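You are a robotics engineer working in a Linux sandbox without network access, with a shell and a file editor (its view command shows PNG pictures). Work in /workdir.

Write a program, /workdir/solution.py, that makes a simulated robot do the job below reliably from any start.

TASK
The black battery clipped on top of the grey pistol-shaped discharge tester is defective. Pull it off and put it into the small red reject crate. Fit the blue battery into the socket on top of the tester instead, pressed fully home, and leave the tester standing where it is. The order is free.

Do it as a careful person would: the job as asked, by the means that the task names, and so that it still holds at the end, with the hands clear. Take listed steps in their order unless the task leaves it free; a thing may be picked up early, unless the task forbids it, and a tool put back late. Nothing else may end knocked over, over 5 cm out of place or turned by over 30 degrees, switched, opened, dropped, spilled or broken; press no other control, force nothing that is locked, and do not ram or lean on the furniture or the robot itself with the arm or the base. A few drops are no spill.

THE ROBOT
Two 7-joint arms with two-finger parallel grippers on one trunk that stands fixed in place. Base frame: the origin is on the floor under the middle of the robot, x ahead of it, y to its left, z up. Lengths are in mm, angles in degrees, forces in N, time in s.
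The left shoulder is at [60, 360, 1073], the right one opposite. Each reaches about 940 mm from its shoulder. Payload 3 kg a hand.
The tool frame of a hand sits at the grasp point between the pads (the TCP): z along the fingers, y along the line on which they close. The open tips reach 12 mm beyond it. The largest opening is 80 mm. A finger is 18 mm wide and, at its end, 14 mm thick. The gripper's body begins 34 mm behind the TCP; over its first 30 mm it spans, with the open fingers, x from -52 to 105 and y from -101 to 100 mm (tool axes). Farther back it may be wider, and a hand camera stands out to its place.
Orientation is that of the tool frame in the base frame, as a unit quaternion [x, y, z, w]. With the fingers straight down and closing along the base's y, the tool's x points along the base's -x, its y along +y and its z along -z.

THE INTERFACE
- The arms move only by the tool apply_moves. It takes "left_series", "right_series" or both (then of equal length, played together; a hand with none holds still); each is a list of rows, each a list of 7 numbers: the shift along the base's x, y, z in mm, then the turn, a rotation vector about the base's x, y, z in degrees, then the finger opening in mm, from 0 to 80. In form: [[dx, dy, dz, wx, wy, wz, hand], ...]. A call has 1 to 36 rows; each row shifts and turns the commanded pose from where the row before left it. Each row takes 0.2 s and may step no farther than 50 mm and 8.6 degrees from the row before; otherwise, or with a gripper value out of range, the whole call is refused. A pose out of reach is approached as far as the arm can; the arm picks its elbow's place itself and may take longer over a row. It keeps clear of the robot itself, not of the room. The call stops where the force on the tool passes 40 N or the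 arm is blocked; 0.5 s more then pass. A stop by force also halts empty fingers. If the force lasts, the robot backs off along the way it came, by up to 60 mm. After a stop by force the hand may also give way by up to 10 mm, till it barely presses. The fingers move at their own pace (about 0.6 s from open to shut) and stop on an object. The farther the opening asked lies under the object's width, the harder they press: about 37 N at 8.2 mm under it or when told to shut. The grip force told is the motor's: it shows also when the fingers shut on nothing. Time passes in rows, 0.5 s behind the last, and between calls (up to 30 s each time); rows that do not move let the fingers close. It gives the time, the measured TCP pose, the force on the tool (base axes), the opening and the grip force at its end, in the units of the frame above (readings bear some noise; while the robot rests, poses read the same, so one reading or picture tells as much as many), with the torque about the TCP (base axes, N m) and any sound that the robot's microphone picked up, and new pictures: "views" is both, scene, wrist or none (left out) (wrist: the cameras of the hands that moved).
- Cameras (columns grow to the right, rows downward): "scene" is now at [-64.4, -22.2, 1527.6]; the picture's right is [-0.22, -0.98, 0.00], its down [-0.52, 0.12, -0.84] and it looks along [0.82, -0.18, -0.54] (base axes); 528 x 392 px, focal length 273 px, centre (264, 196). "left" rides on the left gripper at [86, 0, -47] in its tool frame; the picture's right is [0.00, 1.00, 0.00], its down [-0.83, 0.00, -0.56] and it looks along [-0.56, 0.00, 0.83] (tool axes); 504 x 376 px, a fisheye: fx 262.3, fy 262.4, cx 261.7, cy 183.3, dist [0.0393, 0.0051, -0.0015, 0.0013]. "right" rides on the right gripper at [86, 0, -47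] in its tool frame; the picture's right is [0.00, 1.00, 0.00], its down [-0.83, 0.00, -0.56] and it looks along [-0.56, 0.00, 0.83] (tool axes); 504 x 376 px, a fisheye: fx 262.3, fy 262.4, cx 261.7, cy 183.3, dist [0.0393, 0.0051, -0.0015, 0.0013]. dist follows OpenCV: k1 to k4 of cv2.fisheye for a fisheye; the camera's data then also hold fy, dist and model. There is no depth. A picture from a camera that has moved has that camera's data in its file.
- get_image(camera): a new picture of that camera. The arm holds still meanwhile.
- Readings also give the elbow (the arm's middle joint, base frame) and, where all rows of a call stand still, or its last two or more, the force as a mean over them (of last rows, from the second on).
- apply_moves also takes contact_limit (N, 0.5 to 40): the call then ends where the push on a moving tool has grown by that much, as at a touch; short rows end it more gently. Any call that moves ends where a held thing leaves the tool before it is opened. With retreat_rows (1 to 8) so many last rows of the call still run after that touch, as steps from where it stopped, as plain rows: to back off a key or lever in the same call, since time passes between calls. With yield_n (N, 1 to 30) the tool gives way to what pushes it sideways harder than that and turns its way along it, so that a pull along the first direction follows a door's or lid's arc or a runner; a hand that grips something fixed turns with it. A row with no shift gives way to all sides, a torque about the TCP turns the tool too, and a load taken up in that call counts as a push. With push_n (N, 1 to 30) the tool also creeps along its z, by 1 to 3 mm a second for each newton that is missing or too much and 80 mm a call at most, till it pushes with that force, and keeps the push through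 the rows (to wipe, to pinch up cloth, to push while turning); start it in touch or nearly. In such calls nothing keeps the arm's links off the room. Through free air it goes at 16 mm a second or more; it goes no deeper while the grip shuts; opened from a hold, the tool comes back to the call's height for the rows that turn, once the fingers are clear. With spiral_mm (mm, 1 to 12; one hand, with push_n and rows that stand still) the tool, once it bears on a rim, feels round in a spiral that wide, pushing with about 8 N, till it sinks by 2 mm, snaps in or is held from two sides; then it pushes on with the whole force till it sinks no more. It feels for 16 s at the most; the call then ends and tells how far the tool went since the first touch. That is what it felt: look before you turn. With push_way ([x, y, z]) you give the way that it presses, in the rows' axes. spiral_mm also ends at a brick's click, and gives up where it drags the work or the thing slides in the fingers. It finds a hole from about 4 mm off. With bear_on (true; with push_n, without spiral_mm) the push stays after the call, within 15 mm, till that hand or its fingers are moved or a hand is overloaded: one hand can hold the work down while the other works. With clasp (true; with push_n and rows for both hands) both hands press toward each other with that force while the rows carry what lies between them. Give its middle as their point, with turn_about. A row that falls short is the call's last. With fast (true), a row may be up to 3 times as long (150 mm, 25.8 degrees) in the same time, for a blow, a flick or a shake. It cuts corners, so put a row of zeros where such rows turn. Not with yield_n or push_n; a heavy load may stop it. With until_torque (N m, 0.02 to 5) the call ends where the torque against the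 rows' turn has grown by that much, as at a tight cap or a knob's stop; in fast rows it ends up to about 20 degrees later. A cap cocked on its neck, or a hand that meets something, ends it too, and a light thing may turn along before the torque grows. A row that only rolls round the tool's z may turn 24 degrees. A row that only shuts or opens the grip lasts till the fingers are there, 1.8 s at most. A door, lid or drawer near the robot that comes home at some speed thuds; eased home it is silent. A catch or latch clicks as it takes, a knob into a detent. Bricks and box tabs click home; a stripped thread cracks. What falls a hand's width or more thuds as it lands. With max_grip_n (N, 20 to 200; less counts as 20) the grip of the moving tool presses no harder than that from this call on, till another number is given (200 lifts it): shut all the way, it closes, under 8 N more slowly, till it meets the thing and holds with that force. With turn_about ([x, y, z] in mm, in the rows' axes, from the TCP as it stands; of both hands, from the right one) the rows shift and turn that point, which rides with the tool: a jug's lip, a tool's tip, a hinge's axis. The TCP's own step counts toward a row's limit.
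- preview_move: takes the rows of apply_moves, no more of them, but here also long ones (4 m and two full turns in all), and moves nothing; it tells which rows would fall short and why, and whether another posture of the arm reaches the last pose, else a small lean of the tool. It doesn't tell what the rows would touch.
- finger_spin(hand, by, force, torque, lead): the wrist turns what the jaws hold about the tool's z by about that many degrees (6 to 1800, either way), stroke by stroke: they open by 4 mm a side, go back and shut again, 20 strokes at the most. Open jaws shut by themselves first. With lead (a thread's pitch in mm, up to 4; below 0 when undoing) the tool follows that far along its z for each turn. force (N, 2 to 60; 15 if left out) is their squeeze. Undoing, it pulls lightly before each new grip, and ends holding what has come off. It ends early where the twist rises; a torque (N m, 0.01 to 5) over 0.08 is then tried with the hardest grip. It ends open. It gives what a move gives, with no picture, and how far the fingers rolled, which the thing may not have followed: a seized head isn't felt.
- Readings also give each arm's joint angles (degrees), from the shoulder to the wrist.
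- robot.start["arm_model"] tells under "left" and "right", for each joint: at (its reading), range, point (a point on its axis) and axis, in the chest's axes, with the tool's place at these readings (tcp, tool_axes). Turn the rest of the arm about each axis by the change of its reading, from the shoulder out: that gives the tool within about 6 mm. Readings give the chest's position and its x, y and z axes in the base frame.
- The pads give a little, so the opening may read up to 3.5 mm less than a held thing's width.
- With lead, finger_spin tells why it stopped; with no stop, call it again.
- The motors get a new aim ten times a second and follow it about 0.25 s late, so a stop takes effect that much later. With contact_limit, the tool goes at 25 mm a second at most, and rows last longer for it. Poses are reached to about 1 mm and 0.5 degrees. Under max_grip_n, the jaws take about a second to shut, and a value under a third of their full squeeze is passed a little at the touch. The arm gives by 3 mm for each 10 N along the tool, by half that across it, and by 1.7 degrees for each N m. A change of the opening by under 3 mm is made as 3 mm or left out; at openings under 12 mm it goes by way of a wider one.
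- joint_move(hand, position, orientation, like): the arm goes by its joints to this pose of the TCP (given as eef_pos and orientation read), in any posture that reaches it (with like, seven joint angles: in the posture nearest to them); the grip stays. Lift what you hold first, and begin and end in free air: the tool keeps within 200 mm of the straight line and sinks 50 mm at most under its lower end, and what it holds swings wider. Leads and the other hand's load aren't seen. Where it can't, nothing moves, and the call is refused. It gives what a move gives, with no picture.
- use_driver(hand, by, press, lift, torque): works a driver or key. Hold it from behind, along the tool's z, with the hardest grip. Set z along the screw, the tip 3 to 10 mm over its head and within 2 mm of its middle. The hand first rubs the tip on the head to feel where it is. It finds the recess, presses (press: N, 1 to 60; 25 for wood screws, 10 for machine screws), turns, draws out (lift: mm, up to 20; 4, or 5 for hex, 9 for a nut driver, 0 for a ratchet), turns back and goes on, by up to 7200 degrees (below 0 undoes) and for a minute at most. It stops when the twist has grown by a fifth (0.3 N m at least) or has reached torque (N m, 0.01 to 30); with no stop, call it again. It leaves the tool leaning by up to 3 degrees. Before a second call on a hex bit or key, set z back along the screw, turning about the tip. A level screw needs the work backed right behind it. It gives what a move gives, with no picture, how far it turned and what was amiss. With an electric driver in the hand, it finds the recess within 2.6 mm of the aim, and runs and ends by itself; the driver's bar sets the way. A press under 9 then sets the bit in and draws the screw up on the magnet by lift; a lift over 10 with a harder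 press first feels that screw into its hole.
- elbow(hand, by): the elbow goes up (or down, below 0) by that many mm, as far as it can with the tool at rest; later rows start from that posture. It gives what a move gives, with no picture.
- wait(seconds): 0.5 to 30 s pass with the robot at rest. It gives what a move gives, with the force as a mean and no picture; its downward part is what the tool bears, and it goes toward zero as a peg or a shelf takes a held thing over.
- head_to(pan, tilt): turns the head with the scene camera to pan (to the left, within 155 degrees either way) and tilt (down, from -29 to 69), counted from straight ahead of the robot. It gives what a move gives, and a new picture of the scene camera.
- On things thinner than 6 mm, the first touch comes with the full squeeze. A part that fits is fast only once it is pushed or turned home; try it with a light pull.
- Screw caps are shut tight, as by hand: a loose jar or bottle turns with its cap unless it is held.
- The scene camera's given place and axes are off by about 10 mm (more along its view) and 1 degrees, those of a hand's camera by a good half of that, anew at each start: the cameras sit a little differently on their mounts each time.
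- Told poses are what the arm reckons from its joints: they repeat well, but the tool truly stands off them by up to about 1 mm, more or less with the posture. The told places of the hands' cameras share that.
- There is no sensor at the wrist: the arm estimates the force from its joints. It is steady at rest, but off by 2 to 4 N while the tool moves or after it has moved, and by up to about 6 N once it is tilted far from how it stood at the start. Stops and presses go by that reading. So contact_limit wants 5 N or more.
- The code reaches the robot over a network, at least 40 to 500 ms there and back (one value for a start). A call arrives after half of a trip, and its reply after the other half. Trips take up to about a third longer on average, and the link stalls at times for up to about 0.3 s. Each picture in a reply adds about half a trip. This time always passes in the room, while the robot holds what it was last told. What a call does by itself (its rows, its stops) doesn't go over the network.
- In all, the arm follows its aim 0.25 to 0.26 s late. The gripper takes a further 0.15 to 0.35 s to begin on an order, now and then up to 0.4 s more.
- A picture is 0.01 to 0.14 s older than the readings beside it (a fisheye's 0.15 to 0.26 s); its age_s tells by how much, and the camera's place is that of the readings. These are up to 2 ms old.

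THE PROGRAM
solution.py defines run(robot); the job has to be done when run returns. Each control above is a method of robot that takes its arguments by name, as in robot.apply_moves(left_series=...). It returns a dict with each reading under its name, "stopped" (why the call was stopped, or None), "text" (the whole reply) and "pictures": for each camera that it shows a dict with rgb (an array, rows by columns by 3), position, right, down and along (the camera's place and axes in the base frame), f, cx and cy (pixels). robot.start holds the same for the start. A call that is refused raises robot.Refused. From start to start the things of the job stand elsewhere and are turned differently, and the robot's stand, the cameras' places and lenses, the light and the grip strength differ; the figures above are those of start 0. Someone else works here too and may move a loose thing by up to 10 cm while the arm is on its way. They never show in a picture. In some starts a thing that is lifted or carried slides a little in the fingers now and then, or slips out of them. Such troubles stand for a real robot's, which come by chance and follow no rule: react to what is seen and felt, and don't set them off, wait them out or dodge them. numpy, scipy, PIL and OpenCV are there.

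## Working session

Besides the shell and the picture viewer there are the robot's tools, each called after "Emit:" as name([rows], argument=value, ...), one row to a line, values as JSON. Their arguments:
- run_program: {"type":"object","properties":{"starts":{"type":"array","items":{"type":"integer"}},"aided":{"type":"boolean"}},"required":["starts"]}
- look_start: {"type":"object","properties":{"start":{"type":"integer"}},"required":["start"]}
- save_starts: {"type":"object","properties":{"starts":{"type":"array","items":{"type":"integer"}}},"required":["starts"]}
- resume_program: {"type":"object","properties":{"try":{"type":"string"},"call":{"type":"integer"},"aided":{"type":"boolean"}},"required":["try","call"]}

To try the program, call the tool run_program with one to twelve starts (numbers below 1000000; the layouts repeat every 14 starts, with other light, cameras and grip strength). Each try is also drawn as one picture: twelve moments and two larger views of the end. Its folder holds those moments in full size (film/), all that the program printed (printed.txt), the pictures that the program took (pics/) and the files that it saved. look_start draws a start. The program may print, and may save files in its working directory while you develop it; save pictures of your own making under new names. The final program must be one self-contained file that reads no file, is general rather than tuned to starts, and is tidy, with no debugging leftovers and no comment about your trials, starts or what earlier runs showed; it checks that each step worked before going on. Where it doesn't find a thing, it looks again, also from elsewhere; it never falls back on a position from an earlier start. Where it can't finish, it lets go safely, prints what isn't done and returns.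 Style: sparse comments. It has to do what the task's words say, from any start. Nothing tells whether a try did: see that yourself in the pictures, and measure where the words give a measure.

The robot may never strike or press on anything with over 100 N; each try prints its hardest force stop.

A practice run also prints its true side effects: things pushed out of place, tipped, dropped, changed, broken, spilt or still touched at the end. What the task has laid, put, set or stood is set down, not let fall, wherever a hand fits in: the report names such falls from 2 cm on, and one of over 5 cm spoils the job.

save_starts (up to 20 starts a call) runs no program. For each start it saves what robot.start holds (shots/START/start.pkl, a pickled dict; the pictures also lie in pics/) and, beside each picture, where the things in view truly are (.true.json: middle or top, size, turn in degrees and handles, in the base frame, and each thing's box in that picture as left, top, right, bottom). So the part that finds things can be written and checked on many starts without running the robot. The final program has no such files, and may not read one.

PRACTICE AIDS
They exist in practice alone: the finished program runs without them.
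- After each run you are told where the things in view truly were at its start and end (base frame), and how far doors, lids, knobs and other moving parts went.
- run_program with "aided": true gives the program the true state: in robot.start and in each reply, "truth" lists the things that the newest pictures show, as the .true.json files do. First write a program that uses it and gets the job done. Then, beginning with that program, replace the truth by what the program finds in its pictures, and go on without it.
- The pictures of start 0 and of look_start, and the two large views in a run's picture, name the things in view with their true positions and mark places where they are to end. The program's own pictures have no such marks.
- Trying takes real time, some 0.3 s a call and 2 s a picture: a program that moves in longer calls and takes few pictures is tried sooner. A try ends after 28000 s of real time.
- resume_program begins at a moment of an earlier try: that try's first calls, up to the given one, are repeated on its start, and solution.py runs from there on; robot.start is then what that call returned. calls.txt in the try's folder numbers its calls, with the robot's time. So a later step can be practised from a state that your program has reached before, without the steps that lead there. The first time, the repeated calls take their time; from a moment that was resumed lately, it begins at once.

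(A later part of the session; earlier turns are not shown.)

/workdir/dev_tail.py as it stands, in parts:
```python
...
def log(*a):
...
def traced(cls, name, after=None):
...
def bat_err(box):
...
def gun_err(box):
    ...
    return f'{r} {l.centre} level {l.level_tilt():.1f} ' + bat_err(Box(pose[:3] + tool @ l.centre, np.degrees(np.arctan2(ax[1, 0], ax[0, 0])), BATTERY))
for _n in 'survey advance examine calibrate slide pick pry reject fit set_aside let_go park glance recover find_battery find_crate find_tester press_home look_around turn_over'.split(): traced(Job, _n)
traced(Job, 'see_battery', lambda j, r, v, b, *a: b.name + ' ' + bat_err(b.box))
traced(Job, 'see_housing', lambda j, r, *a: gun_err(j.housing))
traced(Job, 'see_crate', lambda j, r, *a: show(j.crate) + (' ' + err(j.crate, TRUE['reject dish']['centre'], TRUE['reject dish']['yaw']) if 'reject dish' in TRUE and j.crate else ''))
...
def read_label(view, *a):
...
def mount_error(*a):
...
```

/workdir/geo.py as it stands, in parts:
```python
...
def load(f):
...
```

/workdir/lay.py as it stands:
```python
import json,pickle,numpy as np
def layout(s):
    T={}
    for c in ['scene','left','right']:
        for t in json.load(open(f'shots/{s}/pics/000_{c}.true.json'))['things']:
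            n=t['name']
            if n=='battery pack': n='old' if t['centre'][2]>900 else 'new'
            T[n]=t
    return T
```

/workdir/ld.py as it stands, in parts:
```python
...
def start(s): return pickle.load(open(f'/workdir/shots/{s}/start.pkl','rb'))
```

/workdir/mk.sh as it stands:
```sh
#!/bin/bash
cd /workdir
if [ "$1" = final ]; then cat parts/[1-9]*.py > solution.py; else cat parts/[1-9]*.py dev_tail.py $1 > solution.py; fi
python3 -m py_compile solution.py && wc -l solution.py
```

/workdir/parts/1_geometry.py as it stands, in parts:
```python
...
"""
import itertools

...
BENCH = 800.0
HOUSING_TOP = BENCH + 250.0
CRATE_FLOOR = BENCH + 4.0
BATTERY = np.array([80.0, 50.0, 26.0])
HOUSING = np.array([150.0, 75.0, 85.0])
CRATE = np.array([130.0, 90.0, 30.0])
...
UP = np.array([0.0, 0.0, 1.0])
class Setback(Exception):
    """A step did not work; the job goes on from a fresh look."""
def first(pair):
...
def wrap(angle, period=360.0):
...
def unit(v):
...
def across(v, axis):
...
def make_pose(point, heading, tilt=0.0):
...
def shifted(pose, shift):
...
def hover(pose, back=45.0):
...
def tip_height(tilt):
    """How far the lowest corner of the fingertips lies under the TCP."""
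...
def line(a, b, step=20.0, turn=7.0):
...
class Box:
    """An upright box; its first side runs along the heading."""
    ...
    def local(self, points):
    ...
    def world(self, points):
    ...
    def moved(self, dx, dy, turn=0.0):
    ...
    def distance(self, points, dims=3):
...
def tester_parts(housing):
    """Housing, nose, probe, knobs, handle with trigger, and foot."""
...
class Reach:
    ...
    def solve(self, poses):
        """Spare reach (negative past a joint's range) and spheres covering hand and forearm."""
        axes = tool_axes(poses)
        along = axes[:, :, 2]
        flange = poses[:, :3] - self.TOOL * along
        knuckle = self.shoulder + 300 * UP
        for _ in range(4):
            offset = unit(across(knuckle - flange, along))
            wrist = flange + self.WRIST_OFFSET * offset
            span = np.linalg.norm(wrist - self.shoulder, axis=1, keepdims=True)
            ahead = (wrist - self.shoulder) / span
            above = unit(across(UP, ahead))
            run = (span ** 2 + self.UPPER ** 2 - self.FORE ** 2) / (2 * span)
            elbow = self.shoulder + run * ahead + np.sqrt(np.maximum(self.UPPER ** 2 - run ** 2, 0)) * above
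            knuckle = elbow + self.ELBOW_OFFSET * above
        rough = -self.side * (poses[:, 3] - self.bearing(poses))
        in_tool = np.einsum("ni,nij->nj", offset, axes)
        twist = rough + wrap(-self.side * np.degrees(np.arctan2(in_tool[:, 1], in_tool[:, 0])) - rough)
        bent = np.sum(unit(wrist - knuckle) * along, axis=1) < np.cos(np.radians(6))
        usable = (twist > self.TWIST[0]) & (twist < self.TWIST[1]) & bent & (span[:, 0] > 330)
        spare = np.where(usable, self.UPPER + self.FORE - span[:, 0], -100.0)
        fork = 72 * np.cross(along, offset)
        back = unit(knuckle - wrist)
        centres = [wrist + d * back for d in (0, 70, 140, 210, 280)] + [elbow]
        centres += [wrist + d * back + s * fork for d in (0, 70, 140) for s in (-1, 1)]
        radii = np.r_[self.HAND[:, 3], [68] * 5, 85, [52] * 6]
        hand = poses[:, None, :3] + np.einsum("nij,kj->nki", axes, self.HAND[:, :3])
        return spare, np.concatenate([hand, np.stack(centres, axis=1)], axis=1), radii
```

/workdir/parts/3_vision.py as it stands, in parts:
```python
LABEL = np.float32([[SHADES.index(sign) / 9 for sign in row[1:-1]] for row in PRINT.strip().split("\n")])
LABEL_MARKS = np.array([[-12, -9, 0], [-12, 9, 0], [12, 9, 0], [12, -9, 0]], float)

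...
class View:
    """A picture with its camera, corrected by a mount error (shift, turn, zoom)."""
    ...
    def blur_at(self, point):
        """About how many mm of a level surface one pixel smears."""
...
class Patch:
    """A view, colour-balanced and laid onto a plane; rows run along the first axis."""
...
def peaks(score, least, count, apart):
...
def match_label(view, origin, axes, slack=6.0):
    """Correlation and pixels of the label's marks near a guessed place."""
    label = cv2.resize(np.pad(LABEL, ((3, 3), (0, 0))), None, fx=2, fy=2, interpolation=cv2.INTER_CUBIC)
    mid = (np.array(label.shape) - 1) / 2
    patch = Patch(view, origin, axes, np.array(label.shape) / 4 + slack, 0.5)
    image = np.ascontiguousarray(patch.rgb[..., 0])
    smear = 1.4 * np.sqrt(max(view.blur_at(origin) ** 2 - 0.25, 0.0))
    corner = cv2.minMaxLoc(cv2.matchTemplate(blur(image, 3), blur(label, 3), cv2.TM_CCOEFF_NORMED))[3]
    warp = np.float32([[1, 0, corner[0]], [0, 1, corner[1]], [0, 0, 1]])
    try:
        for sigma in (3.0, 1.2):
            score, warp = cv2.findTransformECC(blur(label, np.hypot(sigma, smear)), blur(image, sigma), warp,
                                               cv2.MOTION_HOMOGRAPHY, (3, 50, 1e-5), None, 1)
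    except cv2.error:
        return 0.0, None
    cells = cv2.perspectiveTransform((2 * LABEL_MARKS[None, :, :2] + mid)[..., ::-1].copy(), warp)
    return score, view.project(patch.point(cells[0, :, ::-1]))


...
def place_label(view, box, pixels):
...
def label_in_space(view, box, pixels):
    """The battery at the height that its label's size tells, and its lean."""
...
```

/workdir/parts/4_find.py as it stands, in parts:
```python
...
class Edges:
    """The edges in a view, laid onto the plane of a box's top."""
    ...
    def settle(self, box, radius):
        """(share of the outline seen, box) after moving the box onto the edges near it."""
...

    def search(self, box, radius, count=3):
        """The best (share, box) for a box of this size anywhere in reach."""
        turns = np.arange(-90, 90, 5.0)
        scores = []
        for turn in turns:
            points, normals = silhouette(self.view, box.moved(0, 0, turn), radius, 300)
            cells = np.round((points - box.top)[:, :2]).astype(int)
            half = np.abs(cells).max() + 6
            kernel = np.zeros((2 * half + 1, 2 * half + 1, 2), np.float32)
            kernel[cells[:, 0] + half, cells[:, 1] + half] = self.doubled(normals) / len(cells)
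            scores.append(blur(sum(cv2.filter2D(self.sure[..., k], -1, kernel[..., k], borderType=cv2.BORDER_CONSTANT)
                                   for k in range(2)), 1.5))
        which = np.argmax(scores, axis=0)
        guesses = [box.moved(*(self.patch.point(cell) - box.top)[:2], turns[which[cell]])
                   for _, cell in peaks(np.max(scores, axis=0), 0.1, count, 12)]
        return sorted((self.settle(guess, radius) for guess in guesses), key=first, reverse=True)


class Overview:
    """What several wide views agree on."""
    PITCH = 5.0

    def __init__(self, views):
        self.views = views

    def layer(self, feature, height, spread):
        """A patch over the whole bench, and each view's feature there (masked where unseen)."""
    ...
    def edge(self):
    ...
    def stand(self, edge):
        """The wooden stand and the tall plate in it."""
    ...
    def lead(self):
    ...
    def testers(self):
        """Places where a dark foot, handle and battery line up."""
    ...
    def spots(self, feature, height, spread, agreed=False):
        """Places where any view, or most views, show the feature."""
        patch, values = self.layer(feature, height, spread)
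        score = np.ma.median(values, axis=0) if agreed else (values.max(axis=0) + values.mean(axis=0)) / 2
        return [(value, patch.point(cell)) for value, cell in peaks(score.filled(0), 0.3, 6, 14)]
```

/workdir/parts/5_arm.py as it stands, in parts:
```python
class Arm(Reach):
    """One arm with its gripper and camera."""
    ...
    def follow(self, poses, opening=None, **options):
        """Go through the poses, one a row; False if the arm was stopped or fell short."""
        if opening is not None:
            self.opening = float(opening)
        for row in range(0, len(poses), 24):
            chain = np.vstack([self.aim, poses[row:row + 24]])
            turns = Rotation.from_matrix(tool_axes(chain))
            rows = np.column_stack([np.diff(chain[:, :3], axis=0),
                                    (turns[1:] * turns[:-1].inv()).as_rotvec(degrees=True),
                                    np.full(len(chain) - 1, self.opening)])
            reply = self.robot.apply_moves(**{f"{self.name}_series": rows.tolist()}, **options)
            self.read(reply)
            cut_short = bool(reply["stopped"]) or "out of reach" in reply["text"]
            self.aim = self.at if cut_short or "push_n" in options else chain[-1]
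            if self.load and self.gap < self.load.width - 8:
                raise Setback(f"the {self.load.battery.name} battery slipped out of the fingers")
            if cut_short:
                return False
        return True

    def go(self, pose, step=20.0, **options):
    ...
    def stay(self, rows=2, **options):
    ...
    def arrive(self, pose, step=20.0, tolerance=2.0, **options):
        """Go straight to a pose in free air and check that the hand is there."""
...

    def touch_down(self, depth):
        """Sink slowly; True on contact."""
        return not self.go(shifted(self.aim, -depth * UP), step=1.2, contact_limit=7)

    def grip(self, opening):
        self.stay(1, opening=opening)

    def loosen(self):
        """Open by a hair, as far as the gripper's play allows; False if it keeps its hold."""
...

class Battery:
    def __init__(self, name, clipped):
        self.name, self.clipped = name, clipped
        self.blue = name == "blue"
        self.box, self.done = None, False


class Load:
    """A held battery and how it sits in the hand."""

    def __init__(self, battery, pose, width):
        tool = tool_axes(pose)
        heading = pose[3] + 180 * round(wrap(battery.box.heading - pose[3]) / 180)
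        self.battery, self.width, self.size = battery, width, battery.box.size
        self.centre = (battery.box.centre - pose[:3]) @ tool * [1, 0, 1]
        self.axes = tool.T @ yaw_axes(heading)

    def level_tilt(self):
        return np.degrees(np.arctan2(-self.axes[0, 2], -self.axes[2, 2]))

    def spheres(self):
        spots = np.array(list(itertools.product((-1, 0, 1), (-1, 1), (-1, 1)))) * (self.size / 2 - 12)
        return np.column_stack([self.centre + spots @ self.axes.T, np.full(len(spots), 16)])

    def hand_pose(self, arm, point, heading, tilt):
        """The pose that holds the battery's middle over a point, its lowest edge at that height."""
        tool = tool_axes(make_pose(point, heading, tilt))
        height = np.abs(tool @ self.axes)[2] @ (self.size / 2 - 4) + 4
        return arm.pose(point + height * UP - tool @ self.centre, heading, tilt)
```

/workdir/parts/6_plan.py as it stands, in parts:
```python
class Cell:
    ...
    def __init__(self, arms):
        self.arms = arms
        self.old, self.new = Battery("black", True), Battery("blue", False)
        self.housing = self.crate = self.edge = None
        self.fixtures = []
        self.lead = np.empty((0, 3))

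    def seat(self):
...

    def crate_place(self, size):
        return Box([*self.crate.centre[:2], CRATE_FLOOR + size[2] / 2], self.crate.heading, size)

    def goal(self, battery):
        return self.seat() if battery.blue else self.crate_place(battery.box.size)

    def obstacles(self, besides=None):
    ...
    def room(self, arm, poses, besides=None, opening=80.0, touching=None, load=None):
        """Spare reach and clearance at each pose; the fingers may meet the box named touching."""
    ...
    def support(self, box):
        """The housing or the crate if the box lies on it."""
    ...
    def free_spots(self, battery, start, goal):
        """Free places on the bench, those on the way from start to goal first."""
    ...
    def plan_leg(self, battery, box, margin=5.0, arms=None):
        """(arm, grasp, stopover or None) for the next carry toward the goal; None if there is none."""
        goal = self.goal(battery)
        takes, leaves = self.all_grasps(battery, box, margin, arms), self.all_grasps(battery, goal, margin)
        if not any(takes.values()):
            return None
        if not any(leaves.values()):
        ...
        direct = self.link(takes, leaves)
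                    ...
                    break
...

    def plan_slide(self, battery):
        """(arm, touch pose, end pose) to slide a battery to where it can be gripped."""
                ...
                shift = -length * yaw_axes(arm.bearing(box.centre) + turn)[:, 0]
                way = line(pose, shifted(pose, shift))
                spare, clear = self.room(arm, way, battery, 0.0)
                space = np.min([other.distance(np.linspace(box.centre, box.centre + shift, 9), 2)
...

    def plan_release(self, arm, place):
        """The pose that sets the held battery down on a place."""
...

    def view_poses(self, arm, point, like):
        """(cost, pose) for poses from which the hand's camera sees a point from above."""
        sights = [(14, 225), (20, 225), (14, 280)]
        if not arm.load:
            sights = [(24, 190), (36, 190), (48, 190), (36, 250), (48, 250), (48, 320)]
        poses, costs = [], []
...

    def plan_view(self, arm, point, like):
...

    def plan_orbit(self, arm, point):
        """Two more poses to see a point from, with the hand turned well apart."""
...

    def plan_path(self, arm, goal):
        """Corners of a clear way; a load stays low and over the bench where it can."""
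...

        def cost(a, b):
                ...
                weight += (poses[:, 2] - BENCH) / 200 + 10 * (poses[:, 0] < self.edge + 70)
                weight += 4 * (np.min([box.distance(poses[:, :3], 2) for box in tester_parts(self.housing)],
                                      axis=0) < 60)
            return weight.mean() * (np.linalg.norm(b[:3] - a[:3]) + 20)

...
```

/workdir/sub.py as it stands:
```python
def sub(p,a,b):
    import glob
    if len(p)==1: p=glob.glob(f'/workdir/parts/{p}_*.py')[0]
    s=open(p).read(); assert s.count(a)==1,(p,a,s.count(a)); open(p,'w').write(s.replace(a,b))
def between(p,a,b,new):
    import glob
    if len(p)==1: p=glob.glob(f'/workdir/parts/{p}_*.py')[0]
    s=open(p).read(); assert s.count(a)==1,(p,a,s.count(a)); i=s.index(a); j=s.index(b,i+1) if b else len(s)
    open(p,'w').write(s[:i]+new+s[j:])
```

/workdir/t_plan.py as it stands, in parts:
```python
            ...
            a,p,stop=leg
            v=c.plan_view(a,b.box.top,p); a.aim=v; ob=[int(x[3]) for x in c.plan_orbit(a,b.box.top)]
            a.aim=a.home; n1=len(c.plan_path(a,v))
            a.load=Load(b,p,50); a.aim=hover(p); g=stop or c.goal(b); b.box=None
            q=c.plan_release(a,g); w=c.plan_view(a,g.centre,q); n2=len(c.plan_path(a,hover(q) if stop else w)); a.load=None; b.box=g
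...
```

View /workdir/tmp/m.png

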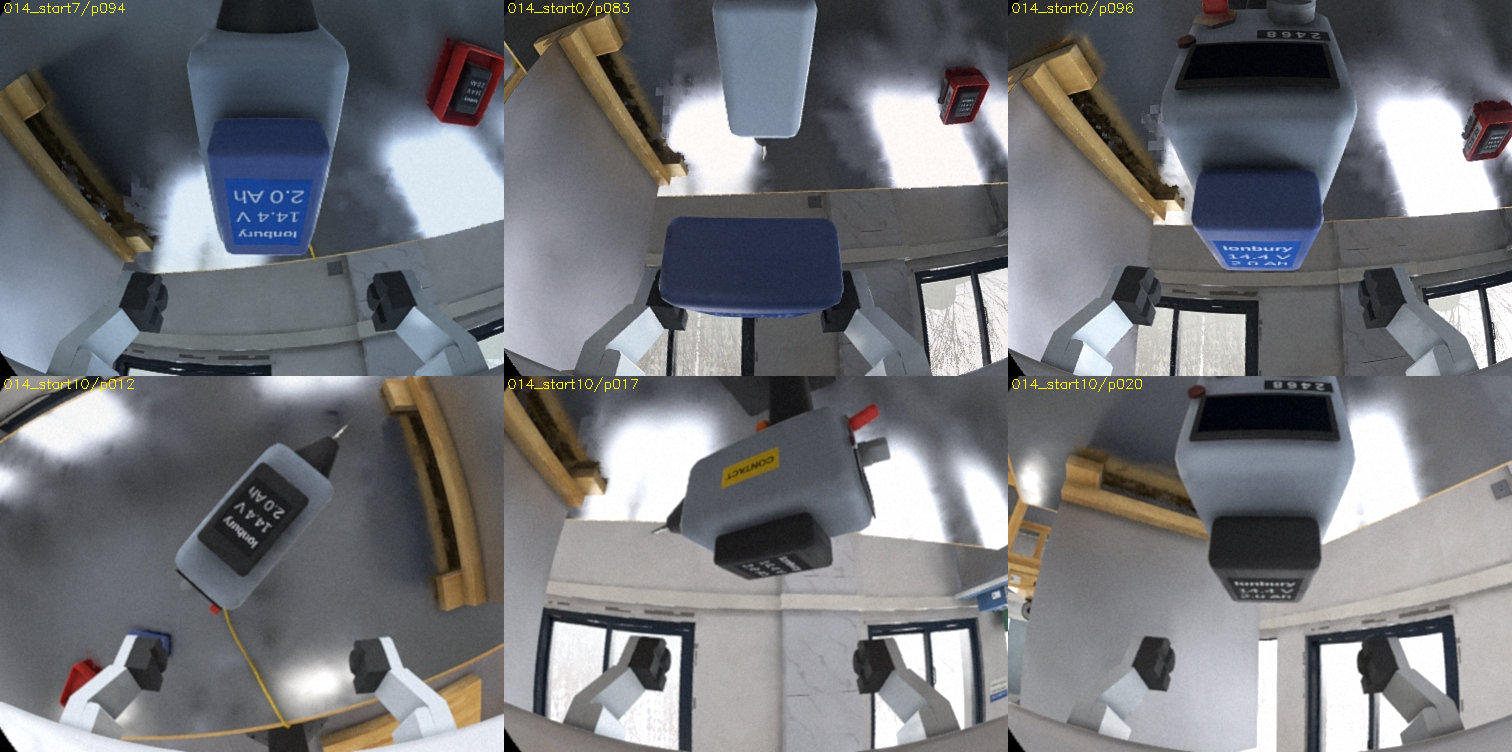

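```bash
cd /workdir && python3 - <<'E'
from sub import *
sub('1','''        bent = np.sum(unit(wrist - knuckle) * along, axis=1) < np.cos(np.radians(6))
''','''        bent = np.linalg.norm(across(knuckle - flange, along), axis=1) > 60
''')
sub('3','''    mid = (np.array(label.shape) - 1) / 2
''','''    mid = (np.array(label.shape) - 1) / 2 - 2 * LABEL_OFFSET
''')
sub('3','LABEL_MARKS = ','LABEL_OFFSET = np.array([1.0, 0.0])\nLABEL_MARKS = ')
between('5','class Battery','class Load','''class Battery:
    def __init__(self, name):
        self.name, self.blue = name, name == "blue"
        self.box = self.lost_at = None
        self.label_up, self.level, self.done = True, True, False


''')
sub('5','''    def __init__(self, battery, pose, width):''','''    def __init__(self, battery, pose, stopover=None):''')
sub('5','''        self.battery, self.width, self.size = battery, width, battery.box.size
''','''        self.battery, self.stopover, self.size = battery, stopover, battery.box.size
        self.width, self.setbacks = self.size[1], 0
''')
sub('5','''                raise Setback(f"the {self.load.battery.name} battery slipped out of the fingers")
''','''                battery, self.load = self.load.battery, None
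                battery.lost_at = self.at[:3]
                raise Setback(f"the {battery.name} battery slipped out of the fingers")
''')
between('5','    def touch_down','    def grip','''    def feel_to(self, pose, step=5.0, limit=10):
        """Go slowly; True if the hand meets something on the way."""
        return not self.go(pose, step, contact_limit=limit)

    def touch_down(self, depth):
        return self.feel_to(shifted(self.aim, -depth * UP), 1.2, 7)

    def press(self, force):
        self.stay(6, push_n=force, push_way=[0, 0, -1])

''')
sub('6','Battery("black", True), Battery("blue", False)','Battery("black"), Battery("blue")')
sub('6','''    def goal(self, battery):
        return self.seat() if battery.blue else self.crate_place(battery.box.size)
''','''    def goal(self, battery, size):
        if battery.blue:
            return self.seat()
        return Box([*self.crate.centre[:2], CRATE_FLOOR + size[2] / 2], self.crate.heading, size)
''')
between('6','    def crate_place','    def goal','')
sub('6','goal = self.goal(battery)','goal = self.goal(battery, box.size)')
sub('6','''                way = line(pose, shifted(pose, shift))
''','''                way = line(pose, make_pose(pose[:3] + shift, pose[3], max(pose[4], -30)))
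''')
sub('6','[(14, 225), (20, 225), (14, 280)]','[(18, 250), (22, 225), (18, 300)]')
sub('6','[(24, 190), (36, 190), (48, 190), (36, 250), (48, 250), (48, 320)]','[(24, 160), (36, 160), (24, 200), (48, 190), (36, 250), (48, 250), (48, 320)]')
sub('4','''    def search(self, box, radius, count=3):
        """The best (share, box) for a box of this size anywhere in reach."""''','''    def search(self, box, radius, count=3):
        """Likely (share, box) for a box of this size anywhere in reach, best first."""''')
sub('4','''class Overview:''','''def top_colour(view, box, feature):
    patch = Patch(view, box.top, box.axes, box.size[:2] / 2 - 3, 2.0)
    return np.mean(feature(patch.rgb) * patch.seen)


def tumbled_battery(view, ground, feature):
    """A battery that lies near a point on its back, side or end."""
    found = []
    for size in (BATTERY, BATTERY[[0, 2, 1]], BATTERY[[1, 2, 0]]):
        guess = Box(ground + UP * size[2] / 2, 0, size)
        found += [(share, box) for share, box in Edges(view, guess.top, 150).search(guess, 4.0)
                  if share > 0.6 and top_colour(view, box, feature) > 0.6]
    return max(found, key=first, default=(0, None))[1]


class Overview:''')
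sub('4','''        return [(value, patch.point(cell)) for value, cell in peaks(score.filled(0), 0.3, 6, 14)]''','''        return [patch.point(cell) for _, cell in peaks(score.filled(0), 0.3, 12, int(spread))]''')
E
cat > parts/7_look.py <<'E'


class Scout(Cell):
    """Moves the hands about and keeps the picture of the bench up to date."""
    LOOKOUTS = ((470, 170, 1300), (600, 60, 1330), (560, 250, 1400))

    def __init__(self, robot):
        self.robot, self.sounds = robot, []
        super().__init__([Arm(robot, name, self.sounds) for name in ("left", "right")])
        self.overview = Overview([View(picture) for picture in robot.start["pictures"].values()])

    def clip_shut(self):
        heard = " ".join(self.sounds)
        return heard.rfind("snap") >= heard.rfind("pop")

    def clipped(self, battery):
        return self.clip_shut() and battery.box.centre[2] > HOUSING_TOP

    def travel(self, arm, pose):
        for other in self.arms:
            if other is not arm:
                self.park(other)
        for corner in self.plan_path(arm, pose):
            arm.arrive(corner, 25.0 if arm.load else 35.0)

    def park(self, arm):
        if np.abs(arm.aim - arm.home).max() > 5:
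            for corner in self.plan_path(arm, arm.home):
                arm.arrive(corner, 35.0)

    def glance(self, point):
        """Look at a point from above with the hand that is best placed."""
        options = [(cost + np.linalg.norm(pose - arm.aim) / 12 - 15 * arm.mount.any(), arm, pose) for arm in self.arms
                   for cost, pose in self.view_poses(arm, point, make_pose(point, arm.aim[3]))]
        if not options:
            return None
        _, arm, pose = min(options, key=first)
        self.travel(arm, pose)
        return arm.look()

    def overviews(self):
        """Wide views of the bench: the last ones, new ones, then from other places."""
        if self.overview:
            yield self.overview
        for lookout in (None, *self.LOOKOUTS):
            if lookout and any(arm.load for arm in self.arms):
                return
            views = []
            for arm in self.arms:
                if lookout:
                    self.travel(arm, make_pose(np.multiply(lookout, [1, arm.side, 1]), 0.0))
                views.append(arm.look())
            self.overview = Overview(views + [View(self.robot.get_image(camera="scene")["pictures"]["scene"])])
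            yield self.overview

    def find_bench(self):
        for overview in self.overviews():
            self.edge = overview.edge()
            if self.edge:
                self.fixtures, self.lead = overview.stand(self.edge), overview.lead()
                return
        raise Setback("the bench is not to be seen")

    def find_tester(self):
        for overview in self.overviews():
            for x, y, _ in overview.testers():
                guess = Box([x, y, HOUSING_TOP - HOUSING[2] / 2], 0, HOUSING)
                view = self.glance(guess.top + BATTERY[2] * UP)
                if view and self.see_tester(view, guess):
                    return
        raise Setback("the tester is not to be seen")

    def find_crate(self):
        for overview in self.overviews():
            for point in overview.spots(redness, BENCH + CRATE[2] / 2, 30)[:2]:
                views = sorted(overview.views, key=lambda view: view.blur_at(point))
                if any(self.see_crate(view, Box(point, 0, CRATE)) for view in views):
                    return
        raise Setback("the red crate is not to be seen")

    def hiding_places(self, battery):
        if battery.lost_at is not None:
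            if battery.lost_at[2] > HOUSING_TOP and self.housing.distance(battery.lost_at, 2) < 70:
                yield self.housing.top
            yield np.array([*battery.lost_at[:2], BENCH])
        for overview in self.overviews():
            spots = overview.spots(blueness if battery.blue else darkness, BENCH + 15, 12, not battery.blue)
            blinds = [] if battery.blue else tester_parts(self.housing)[-1:] + self.fixtures
            yield from [spot - 15 * UP for spot in spots
                        if spot[0] > self.edge and all(box.distance(spot, 2) > 15 for box in blinds)][:2]
            yield from (self.housing.top, np.array([*self.crate.centre[:2], BENCH]))

    def find_battery(self, battery):
        for ground in self.hiding_places(battery):
            view = self.glance(ground + 60 * UP)
            if view and self.see_battery(view, battery, ground):
                return
        raise Setback(f"the {battery.name} battery is not to be seen")

    def see_tester(self, view, guess):
        if self.clip_shut():
            box, _ = read_label(view, guess.top + BATTERY[2] * UP, self.old.done)
        else:
            box = next((box for share, box in Edges(view, guess.top, 220).search(guess, 10.0) if share > 0.55), None)
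            box = box and max((box, box.moved(0, 0, 180)),
                              key=lambda way: top_colour(view, tester_parts(way)[1], darkness))
        self.housing = box and Box([*box.centre[:2], guess.centre[2]], box.heading, HOUSING)
        return bool(box)

    def check_tester(self, view):
        """Follow a nudge of the tester; its long sides tell more than its rounded ends."""
        share, box = Edges(view, self.housing.top, 130).settle(self.housing, 10.0)
        along, aside, _ = self.housing.local(box.centre)
        if share > 0.5:
            self.housing = Box(self.housing.world([along * (abs(along) > 5), aside, 0]), box.heading, HOUSING)
        elif not self.see_tester(view, self.housing):
            raise Setback("the tester is not where it was")

    def see_crate(self, view, guess):
        found = Edges(view, guess.top, 200, redness).search(guess, 4.0)
        self.crate = next((box for share, box in found if share > 0.55), None)
        return bool(self.crate)

    def see_battery(self, view, battery, ground):
        """Place a battery that lies near a point of the bench or of the tester's top."""
        box, battery.pixels = read_label(view, ground + BATTERY[2] * UP, battery.blue)
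        battery.label_up = battery.level = bool(box)
        if box:
            if self.support(box) is self.crate:
                box = place_label(view, Box(box.centre + (CRATE_FLOOR - BENCH) * UP, box.heading, BATTERY),
                                  battery.pixels)
            free, lean = label_in_space(view, box, battery.pixels)
            battery.level = lean < 6 and abs(free.centre[2] - box.centre[2]) < 18
            battery.box = box if battery.level else free
        else:
            battery.box = tumbled_battery(view, ground, blueness if battery.blue else darkness)
        if box and self.clipped(battery):
            self.housing = Box([*box.centre[:2], self.housing.centre[2]],
                               self.housing.heading + wrap(box.heading - self.housing.heading, 180), HOUSING)
        return bool(battery.box)

    def see_again(self, view, battery):
        x, y, z = battery.lost_at = battery.box.centre
        if not self.see_battery(view, battery, np.array([x, y, HOUSING_TOP if z > HOUSING_TOP else BENCH])):
            raise Setback(f"the {battery.name} battery is not where it should be")

    def examine(self, arm, battery, like):
        self.travel(arm, self.plan_view(arm, battery.box.top, like))
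        view = arm.look()
        self.see_again(view, battery)
        return view

    def calibrate(self, arm, battery, like):
        """Learn how the hand's camera sits by seeing a label from three sides."""
        sightings = []
        for pose in self.plan_orbit(arm, battery.box.top, like):
            self.travel(arm, pose)
            view = arm.look()
            self.see_again(view, battery)
            if not battery.level:
                raise Setback(f"the {battery.name} battery's label could not be measured")
            sightings.append((view.picture, battery.pixels))
        error = mount_error(battery.box, sightings)
        if error is None:
            raise Setback(f"the {battery.name} battery moved while it was measured")
        arm.mount = error
        view = View(view.picture, error)
        self.see_again(view, battery)
        return view
E
cat > parts/8_job.py <<'E'


class Job(Scout):
    PECKS = sorted(itertools.product((0, 2.5, -2.5, 5, -5), (0, 2.5, -2.5)), key=lambda at: np.hypot(at[0], 1.5 * at[1]))

    def close_on(self, arm, battery):
        arm.grip(0)
        if abs(arm.gap - battery.box.size[1]) > 6:
            raise Setback(f"the fingers missed the {battery.name} battery")

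    def pry(self, arm, battery):
        """Lever the battery out of its clip over one fingertip, so that the tester stays put."""
        if not arm.touch_down(20):
            raise Setback("the fingers missed the tester")
        self.close_on(arm, battery)
        level = arm.aim
        for roll in range(1, 11):
            if not self.clip_shut():
                break
            arm.follow(np.linspace(arm.aim, level + [0, 0, 0, 0, 0, roll], 3)[1:])
        arm.go(shifted(level, UP))
        arm.grip(BATTERY[1] + 8)
        if self.clip_shut():
            raise Setback("the black battery did not come out of its clip")

    def pick(self, arm, battery, grasp, stopover):
        clipped = self.clipped(battery)
        self.travel(arm, hover(grasp))
        arm.grip(battery.box.size[1] + (10 if clipped else 18))
        if arm.feel_to(grasp):
            raise Setback(f"the fingers met something beside the {battery.name} battery")
        arm.arrive(grasp, tolerance=0.8)
        if clipped:
            self.pry(arm, battery)
            arm.arrive(grasp, 5.0)
        unladen = arm.lift
        self.close_on(arm, battery)
        held = arm.at
        arm.go(shifted(arm.aim, 7 * UP), 3.0)
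        if arm.lift < unladen - 9:
            arm.go(held, 3.0)
            raise Setback(f"the {battery.name} battery is caught on something")
        arm.load, battery.box = Load(battery, held, stopover), None

    def slide(self, arm, battery, touch, end):
        """Draw a battery nearer with the fingertips on its top."""
        self.travel(arm, hover(touch, 25))
        arm.grip(10)
        if not (arm.feel_to(hover(touch, 0)) or arm.touch_down(14)):
            raise Setback(f"the fingers missed the {battery.name} battery")
        arm.go(arm.aim + end - touch, 6.0, push_n=8, push_way=[0, 0, -1])
        arm.press(3)
        battery.box = battery.box.moved(*(end - touch)[:2])
        self.withdraw(arm)

    @staticmethod
    def withdraw(arm):
        arm.arrive(hover(arm.at), 10.0)
        arm.grip(80)

    def let_go(self, arm, place):
        """Open, draw back and look at how the battery lies."""
        battery, pose = arm.load.battery, arm.aim
        arm.load, battery.box = None, place
        arm.grip(place.size[1] + 16)
        self.withdraw(arm)
        self.examine(arm, battery, pose)

    def carry(self, arm, pose):
        if self.room(arm, arm.aim[None], load=arm.load)[1][0] < 12 or arm.aim[2] < BENCH + 45:
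            arm.arrive(hover(arm.aim, 20), 8.0)
        self.travel(arm, pose)

    def set_aside(self, arm, place):
        pose = self.plan_release(arm, place)
        self.carry(arm, hover(pose, 35))
        if arm.feel_to(shifted(pose, 12 * UP)) and arm.at[2] > pose[2] + 20:
            self.crate = None
            raise Setback("something is in the way on the bench")
        arm.touch_down(24)
        self.let_go(arm, place)

    def reject(self, arm):
        place = self.goal(self.old, arm.load.size)
        self.carry(arm, self.plan_view(arm, self.crate.top, self.plan_release(arm, place)))
        if not self.see_crate(arm.look(), self.crate):
            raise Setback("the crate is not where it was")
        place = self.goal(self.old, arm.load.size)
        pose = self.plan_release(arm, place)
        self.travel(arm, hover(pose))
        arm.arrive(shifted(pose, 38 * UP), 8.0, 0.8)
        arm.touch_down(46)
        # The crate is hardly wider than the fingers, which open fully only above its rim.
        depth = self.crate.top[2] - arm.at[2] + tip_height(pose[4])
        if depth > 2:
            arm.go(shifted(arm.aim, 0.7 * UP))
            arm.loosen()
        arm.go(shifted(arm.aim, max(depth + 2, 1) * UP), 3.0)
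        self.let_go(arm, place)

    def fit(self, arm):
        pose = self.plan_release(arm, self.seat())
        if np.abs(pose - arm.aim).max() > 30:
            self.carry(arm, self.plan_view(arm, self.housing.top, pose))
            self.check_tester(arm.look())
            pose, pecks = self.plan_release(arm, self.seat()), self.PECKS[:3]
            self.travel(arm, hover(pose, 25))
        else:
            pecks = self.PECKS
        height = 10
        for along, aside in pecks:
            above = shifted(pose, self.housing.axes @ [along, aside, height])
            if not arm.feel_to(above):
                arm.arrive(above, tolerance=0.7)
                if not arm.touch_down(height + 12):
                    raise Setback("the battery did not meet the tester")
            arm.press(30)
            arm.press(3)
            if self.clip_shut():
                break
            height = arm.at[2] + 4 - pose[2]
            arm.arrive(shifted(arm.at, 4 * UP), 3.0)
        self.let_go(arm, self.seat())

    def fetch(self, battery):
        plan = self.plan_leg(battery, battery.box) or self.plan_slide(battery)
        if not plan:
            battery.lost_at, battery.box = battery.box.centre, None
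            raise Setback(f"the {battery.name} battery is out of reach")
        arm, pose, _ = plan
        look = self.calibrate if battery.level and not arm.mount.any() else self.examine
        before = battery.box
        view = look(arm, battery, pose)
        if np.linalg.norm(battery.box.centre - before.centre) > 30:
            return
        if self.support(battery.box) is self.housing and not self.clip_shut():
            self.check_tester(view)
        if leg := self.plan_leg(battery, battery.box, 2.0, [arm]):
            self.pick(arm, battery, *leg[1:])
        elif not self.plan_leg(battery, battery.box) and (slide := self.plan_slide(battery)):
            self.slide(slide[0], battery, *slide[1:])

    def deliver(self, arm):
        if arm.load.stopover:
            self.set_aside(arm, arm.load.stopover)
        elif arm.load.battery.blue:
            self.fit(arm)
        else:
            self.reject(arm)

    def in_crate(self):
        if self.crate.distance(self.old.box.centre, 2) > -20 or self.support(self.old.box) is self.housing:
            return False
        view = self.glance(self.crate.top + 30 * UP)
        if not (view and self.see_crate(view, self.crate)):
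            raise Setback("the crate is not where it was")
        self.see_again(view, self.old)
        return self.crate.distance(self.old.box.centre, 2) < -20 and (self.old.level or not self.old.label_up)

    def step(self):
        battery = self.new if self.old.done else self.old
        holder = next((arm for arm in self.arms if arm.load), None)
        if not self.edge:
            self.find_bench()
        elif not self.housing:
            self.find_tester()
        elif not self.crate:
            self.find_crate()
        elif holder:
            self.deliver(holder)
        elif not self.old.box:
            self.find_battery(self.old)
        elif not self.new.box:
            self.find_battery(self.new)
        else:
            battery.done = self.clipped(battery) and battery.level if battery.blue else self.in_crate()
            if not battery.done:
                self.fetch(battery)

    def recover(self):
        self.overview = None
        for arm in self.arms:
            if arm.load:
                arm.load.setbacks += 1
                if arm.load.setbacks > 1 or arm.load.stopover:
                    arm.load.stopover = self.plan_stopover(arm)
            elif arm.opening < 80:
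                arm.grip(min(80, max(arm.gap + 8, arm.opening)))
                if self.room(arm, arm.aim[None])[1][0] < 25 or arm.aim[2] < BENCH + 100:
                    arm.feel_to(hover(arm.aim) * [1, 1, 1, 1, 1, 0])
                arm.grip(80)

    def attempt(self, action, *arguments):
        try:
            action(*arguments)
        except (Setback, self.robot.Refused) as setback:
            print(f"Setback: {setback}.")
            return False
        return True

    def work(self):
        setbacks = 0
        for _ in range(70):
            if self.new.done or setbacks > 12:
                break
            if not self.attempt(self.step):
                setbacks += 1
                self.attempt(self.recover)
        for arm in self.arms:
            if arm.load:
                self.attempt(arm.touch_down, arm.aim[2] - BENCH)
                arm.load = None
        self.attempt(self.recover)
        for arm in self.arms:
            self.attempt(self.park, arm)
        if not self.old.done:
            print("Not done: the black battery is not in the reject crate.")
        if not self.new.done:
            print("Not done: the blue battery is not pressed home on the tester.")


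def run(robot):
    Job(robot).work()
E
rm parts/7_job.py
python3 - <<'E'
from sub import *
between('6','    def plan_orbit','    def plan_path','''    def plan_orbit(self, arm, point, like):
        """Three poses to see a point from, turned well apart; the last is much like the given one."""
        chosen = [self.plan_view(arm, point, like)]
        options = self.view_poses(arm, point + 25 * UP, make_pose(point, like[3]))
        for _ in range(2):
            chosen.append(min(((cost + abs(pose[3] - chosen[-1][3]) / 10
                                - min(80, *(abs(wrap(pose[3] - other[3])) for other in chosen)), pose)
                               for cost, pose in options), key=first, default=(0, chosen[0]))[1])
        return chosen[::-1]

''')
sub('6','''    def view_poses''','''    def plan_stopover(self, arm):
        """A free place nearby for the held battery."""
        for spot in self.free_spots(arm.load.battery, arm.aim[:3], arm.aim[:3])[arm.load.setbacks::5]:
            place = Box(spot + UP * arm.load.size[2] / 2, arm.aim[3], arm.load.size)
            with contextlib.suppress(Setback):
                self.plan_release(arm, place)
                return place
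        return None

    def view_poses''')
sub('1','import itertools','import contextlib\nimport itertools')
sub('5','self.box = self.lost_at = None','self.box = self.lost_at = self.pixels = None')
sub('6','''                weight += 4 * (np.min([box.distance(poses[:, :3], 2) for box in tester_parts(self.housing)],
                                      axis=0) < 60)''','''                weight += 4 * np.any([box.distance(poses[:, :3], 2) < 60 for box in self.obstacles()], axis=0)''')
sub('7','''        self.housing = box and Box([*box.centre[:2], guess.centre[2]], box.heading, HOUSING)
''','''        self.housing = box and Box([*box.centre[:2], guess.centre[2]], box.heading, HOUSING)
''')
sub('7','''            box, _ = read_label(view, guess.top + BATTERY[2] * UP, self.old.done)
''','''            battery = self.new if self.old.done else self.old
            box = battery.box = read_label(view, guess.top + BATTERY[2] * UP, battery.blue)[0]
''')
sub('dev_tail.py',"'survey advance","'fetch")
sub('dev_tail.py',"traced(Job, 'see_housing', lambda j, r, *a: gun_err(j.housing))","traced(Job, 'check_tester', lambda j, r, *a: gun_err(j.housing))\ntraced(Job, 'see_tester', lambda j, r, *a: gun_err(j.housing))")
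sub('dev_tail.py',"b.name + ' ' + bat_err(b.box))","b.name + ' ' + bat_err(b.box) + ('' if b.level else f' NOTLEVEL up={b.label_up} {b.box and b.box.size}'))")
sub('t_plan.py','c.plan_orbit(a,b.box.top)','c.plan_orbit(a,b.box.top,p)')
sub('t_plan.py','c.goal(b)','c.goal(b,BATTERY)')
E
./mk.sh; python3 t_plan.py | head -2
```

```text
1359 solution.py
0 black l [-4 20] v[-24 20][-184, 76, -24]->[11 20] 11 w[11 15] | slide l [-20 30] [-85 31] | blue l [-64 20] v[-64  0][35, -144, -64]->[-4 20] 12 w[-24 20] 2.7
1 black r [-14  0] v[-14  0][66, -94, -14]->[41 0] 12 w[41 0] | slide l [-212 -46] [-110  69] | blue l [-128  20] v[-128  0][-48, -228, -128]->[-14 26] 12 w[-34 26] 3.7
```

Emit:
run_program(starts=[7,1,10,6], aided=true)

```text
start 7: the program ran to its end; ended at 235 s after 123 calls; force stops 0; side effects: none; picture: runs/015_start7/film.png
truly, at the start (base frame, mm): contact discharge gun middle [695.0, 47.0, 925.0], turned -104.0 degrees; battery pack middle [740.0, 36.0, 1063.0], turned -104.0 degrees; reject dish middle [831.0, 351.0, 815.0], turned 166.0 degrees; battery pack middle [579.0, -122.0, 813.0], turned -175.0 degrees
truly, at the end (base frame, mm): 
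truly, parts that move: discharge gun voltage dial turns from 0 (shut) to 180 (open) degrees: 0 at the start, 0 to 0 on the way, 0 at the end; discharge gun power switch turns from 0 (shut) to 48 (open) degrees: -0 at the start, -0 to -0 on the way, -0 at the end; contact discharge gun trigger slides from 0 (shut) to 6 (open) mm: -0 at the start, -0 to -0 on the way, -0 at the end
Setback: the black battery slipped out of the fingers.
Setback: the black battery is not where it should be.
END True True

start 1: the program ran to its end; ended at 237 s after 141 calls; force stops 0; side effects: none; picture: runs/015_start1/film.png
truly, at the start (base frame, mm): contact discharge gun middle [634.0, -212.0, 925.0], turned -104.0 degrees; battery pack middle [679.0, -223.0, 1063.0], turned -104.0 degrees; reject dish middle [587.0, 162.0, 815.0], turned 41.0 degrees; battery pack middle [834.0, -121.0, 813.0], turned 142.0 degrees
truly, at the end (base frame, mm): contact discharge gun middle [634.0, -212.0, 925.0], turned -104.0 degrees; battery pack middle [590.0, 157.0, 817.0], turned -46.0 degrees; reject dish middle [587.0, 162.0, 815.0], turned 41.0 degrees; battery pack middle [679.0, -223.0, 1063.0], turned -103.0 degrees
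truly, parts that move: contact discharge gun trigger slides from 0 (shut) to 6 (open) mm: -0 at the start, -0 to -0 on the way, -0 at the end; discharge gun voltage dial turns from 0 (shut) to 180 (open) degrees: 0 at the start, 0 to 0 on the way, 0 at the end; discharge gun power switch turns from 0 (shut) to 48 (open) degrees: -0 at the start, -0 to -0 on the way, -0 at the end
Setback: the blue battery's label could not be measured.
Setback: the blue battery slipped out of the fingers.
END True True

start 10: the program ran to its end; ended at 170 s after 88 calls; force stops 0; side effects: none; picture: runs/015_start10/film.png
truly, at the start (base frame, mm): contact discharge gun middle [868.0, -101.0, 925.0], turned 37.0 degrees; battery pack middle [840.0, -64.0, 1063.0], turned 37.0 degrees; reject dish middle [601.0, 385.0, 815.0], turned 135.0 degrees; battery pack middle [694.0, 185.0, 813.0], turned 160.0 degrees
truly, at the end (base frame, mm): contact discharge gun middle [870.0, -100.0, 925.0], turned 37.0 degrees; battery pack middle [605.0, 384.0, 817.0], turned 45.0 degrees; reject dish middle [601.0, 385.0, 815.0], turned 135.0 degrees; battery pack middle [842.0, -63.0, 1063.0], turned -142.0 degrees
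truly, parts that move: discharge gun power switch turns from 0 (shut) to 48 (open) degrees: -0 at the start, -0 to -0 on the way, -0 at the end; discharge gun voltage dial turns from 0 (shut) to 180 (open) degrees: 0 at the start, 0 to 0 on the way, 0 at the end
END True True

start 6: the program ran to its end; ended at 268 s after 142 calls; force stops 0; side effects: none; picture: runs/015_start6/film.png
truly, at the start (base frame, mm): contact discharge gun middle [787.0, -157.0, 925.0], turned -109.0 degrees; battery pack middle [831.0, -172.0, 1063.0], turned -109.0 degrees; reject dish middle [699.0, 200.0, 815.0], turned -52.0 degrees; battery pack middle [649.0, 58.0, 813.0], turned -145.0 degrees
truly, at the end (base frame, mm): contact discharge gun middle [787.0, -157.0, 925.0], turned -109.0 degrees; battery pack middle [699.0, 199.0, 817.0], turned -142.0 degrees; reject dish middle [698.0, 200.0, 815.0], turned -52.0 degrees; battery pack middle [831.0, -172.0, 1063.0], turned -109.0 degrees
truly, parts that move: discharge gun voltage dial turns from 0 (shut) to 180 (open) degrees: 0 at the start, 0 to 0 on the way, 0 at the end; contact discharge gun trigger slides from 0 (shut) to 6 (open) mm: -0 at the start, -0 to -0 on the way, -0 at the end; discharge gun power switch turns from 0 (shut) to 48 (open) degrees: -0 at the start, -0 to -0 on the way, -0 at the end
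Setback: the fingers missed the black battery.
END True True
```

```bash
cd /workdir && cat > ev.sh <<'E'
#!/bin/bash
# compact event list of a run
grep -E "SETBACK|CRASH|heard|NOTLEVEL|None|MOUNT|^ *(fetch|pick|slide|reject|fit|set_aside|find_|recover|END|turn_over)|check_tester|see_crate|out of reach|blocked|passed|left the tool" runs/$1/log.txt | sed -E 's/ +/ /g; s/F \[[^]]*\]//' | cut -c1-${2:-130}
E
chmod +x ev.sh; ./ev.sh 015_start7; echo; grep -B7 -A6 SETBACK runs/015_start6/log.txt | cut -c1-170; echo;  grep -B3 "could not" runs/015_start1/log.txt | cut -c1-170; sed -n '/^ slide/,/see_battery/p' runs/015_start1/log.txt | cut -c1-150; grep -c push_n=30 runs/015*/log.txt; grep -h check_tester runs/015*/log.txt
```

```text
find_tester
find_crate
 see_crate Box([833.1 350.8 815. ] -13.8) ERR [2. 0.3 0. ] 0.2 0.5s
find_battery blue
fetch black
 MOUNT [-2.0, -1.25, 3.65, 0.24, 0.35, 0.07, 0.02]
 pick left black [ 740. 35. 1073. -13. 10. 0.] None
 #33 t68.1 l n2 [ 740.1 35.5 1064.9]  g 49.9 heard: pop
reject left
 #40 t78.9 l n4 [ 749.8 114.2 1108.6]  g 39.8 stopped in row 4 (left hand): the held thing left the tool; the comman heard: thud
SETBACK the black battery slipped out of the fingers ['reject']
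recover
find_battery black
 see_battery black None NOTLEVEL up=False None 1.3s
 see_battery black Box([781.4 185.9 813. ] 45.4) ERR [-3.3 0.4 0. ] -1.6 tilt 180 NOTLEVEL up=False [80. 50. 26.] 1.2s
fetch black
 see_battery black Box([784.6 187.9 813. ] 47.0) ERR [ 0.4 -0.5 0. ] 0.0 tilt 180 NOTLEVEL up=False [80. 50. 26.] 1.1s
 pick left black [ 785. 188. 823. -133. 10. 0.] None
reject left
 see_crate Box([830.9 350.4 815. ] -14.0) ERR [ 0.1 -0.6 0. ] -0.0 0.5s
 see_battery black None NOTLEVEL up=False None 1.2s
SETBACK the black battery is not where it should be ['reject', 'let_go', 'examine']
recover
find_battery black
 see_battery black Box([811. 409.6 911.3] 125.9) ERR [ 59.6 -16. 94.3] -39.1 tilt 180 NOTLEVEL up=True [80. 50. 26.] 0.4s
fetch black
 see_battery black Box([834.3 350. 813. ] -14.2) ERR [ 1.8 -1.6 -4. ] 0.8 tilt 180 NOTLEVEL up=False [80. 50. 26.] 1.1s
see_crate Box([831.4 350. 815. ] -14.0) ERR [-0.1 -2.1 0. ] -0.0 0.5s
see_battery black Box([833.1 349.6 813. ] -14.0) ERR [ 0.6 -2.3 -4. ] 1.0 tilt 180 NOTLEVEL up=False [80. 50. 26.] 1.3s
fetch blue
 pick left blue [ 578. -123. 823. -85. 10. 0.] None
fit left
 check_tester Box([ 740.5 36.6 1007.5] 166.6) ERR [-0.4 0.1 0. ] 0.6 0.0s
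 #115 t220.3 l n6 [ 740.2 36.3 1073.5]  g 49.6 push_n=30 heard: snap
recover
END True True clock 234.4 calls 123

  plan_path ([691.   8. 877. -45.   0.   0.] [737. -34. 875. -45.   0.   0.]) 0.4s
      #68 t138.3 l n3 [691.4   8.2 878.6] F [ 0.1 -0.6 -0.6] g 80.0 
      #69 t139.5 l n2 [737.8 -34.4 875.4] F [-2.5  0.4  0.9] g 80.0 
      #70 t140.9 l n1 [737.7 -34.1 875.6] F [-2.1  0.3  1.1] g 67.9 
      #71 t143.9 l n11 [737.6 -34.1 821.9] F [-1.1 -0.3  0.4] g 67.9 contact_limit=10 
      #72 t144.9 l n1 [737.6 -34.1 822.4] F [-1.1 -0.4  0.5] g 67.9 
      #73 t146.5 l n1 [737.6 -34.1 822.3] F [-1.2 -0.4  0.6] g 0.0 
SETBACK the fingers missed the black battery ['fetch', 'pick']
recover
      #74 t148.2 l n1 [737.6 -34.1 822.3] F [-1.2 -0.3  0.5] g 8.1 
      #75 t151.1 l n11 [738.  -33.9 875.1] F [-0.8  0.3 -1.6] g 8.1 contact_limit=10 
      #76 t152.9 l n1 [738.  -33.9 875. ] F [-0.8  0.3 -1.6] g 80.0 
fetch black
 examine left black [737. -34. 822. -45.   0.   0.]

      #68 t110.7 l n1 [ 706.7  -39.9 1018.2] F [ 0.3 -0.3  1.5] g 80.0 
      #69 image left
  see_battery blue Box([ 831.1 -119.6  813. ] 52.9) ERR [-0.6  3.2  0. ] 0.9 tilt 0 NOTLEVEL up=False [80. 50. 26.] 1.2s
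SETBACK the blue battery's label could not be measured ['fetch', 'calibrate']
 slide left blue [ 821. -115.  841. -212.  -46.    0.] [ 711.  -46.  841. -212.  -30.    0.]
  park right
  plan_path ([ 806. -105.  866. -212.  -46.    0.]) 0.0s
      #75 t126.3 l n2 [ 807.1 -104.9  866.6] F [-0.9  0.4  0.6] g 80.0 
      #76 t127.9 l n1 [ 807.  -105.   866.7] F [-1.2  0.5  0.4] g 10.4 
      #77 t129.4 l n5 [ 822.7 -114.3  848.6] F [-0.5  0.2  1.5] g 10.4 contact_limit=10 
      #78 t132.5 l n12 [ 823.3 -114.8  841.1] F [-0.9 -1.   2.3] g 10.4 contact_limit=7 stopped in row 12 (left hand): the force on the tool changed b
      #79 t137.4 l n22 [713.4 -47.  841.1] F [ 0.3  0.3 11.4] g 10.4 push_n=8 
      #80 t139.2 l n6 [712.3 -46.8 841.3] F [ 0.3 -0.1  1.9] g 10.4 push_n=3 
      #81 t140.9 l n6 [693.1 -34.4 886.9] F [ 0.4 -1.7 -0.1] g 10.4 
      #82 t142.5 l n1 [693.4 -34.8 887. ] F [ 0.6 -1.5  0.4] g 79.6 
fetch blue
 calibrate left blue [ 724.  -54.  824. -128.   20.    0.]
  park right
  plan_path ([718. -48. 933. -48.   0.   0.]) 0.0s
      #83 t148.2 l n24 [719.6 -49.1 932.8] F [-0.9 -0.6  0.1] g 79.6 
      #84 t148.9 l n1 [720.  -48.4 933.1] F [-1.3 -0.7  0. ] g 79.6 
      #85 image left
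      free [-0.9  1.   2.3] 0.6
  see_battery blue Box([724.6 -54.2 813. ] 51.4) ERR [-1.   0.9  0. ] 0.4 tilt 0 0.3s
runs/015_start1/log.txt:1
runs/015_start10/log.txt:1
runs/015_start6/log.txt:1
runs/015_start7/log.txt:1
 check_tester Box([ 680.4 -223.3 1007.5] 166.7) ERR [-1.2 -0.3  0. ] 0.7 0.0s
 check_tester Box([ 842.4  -63.8 1007.5] 308.0) ERR [1.6 0.5 0. ] 1.0 0.0s
 check_tester Box([ 831.3 -172.9 1007.5] 161.3) ERR [-0.6  0.6  0. ] 0.3 0.0s
 check_tester Box([ 740.5   36.6 1007.5] 166.6) ERR [-0.4  0.1  0. ] 0.6 0.0s
```

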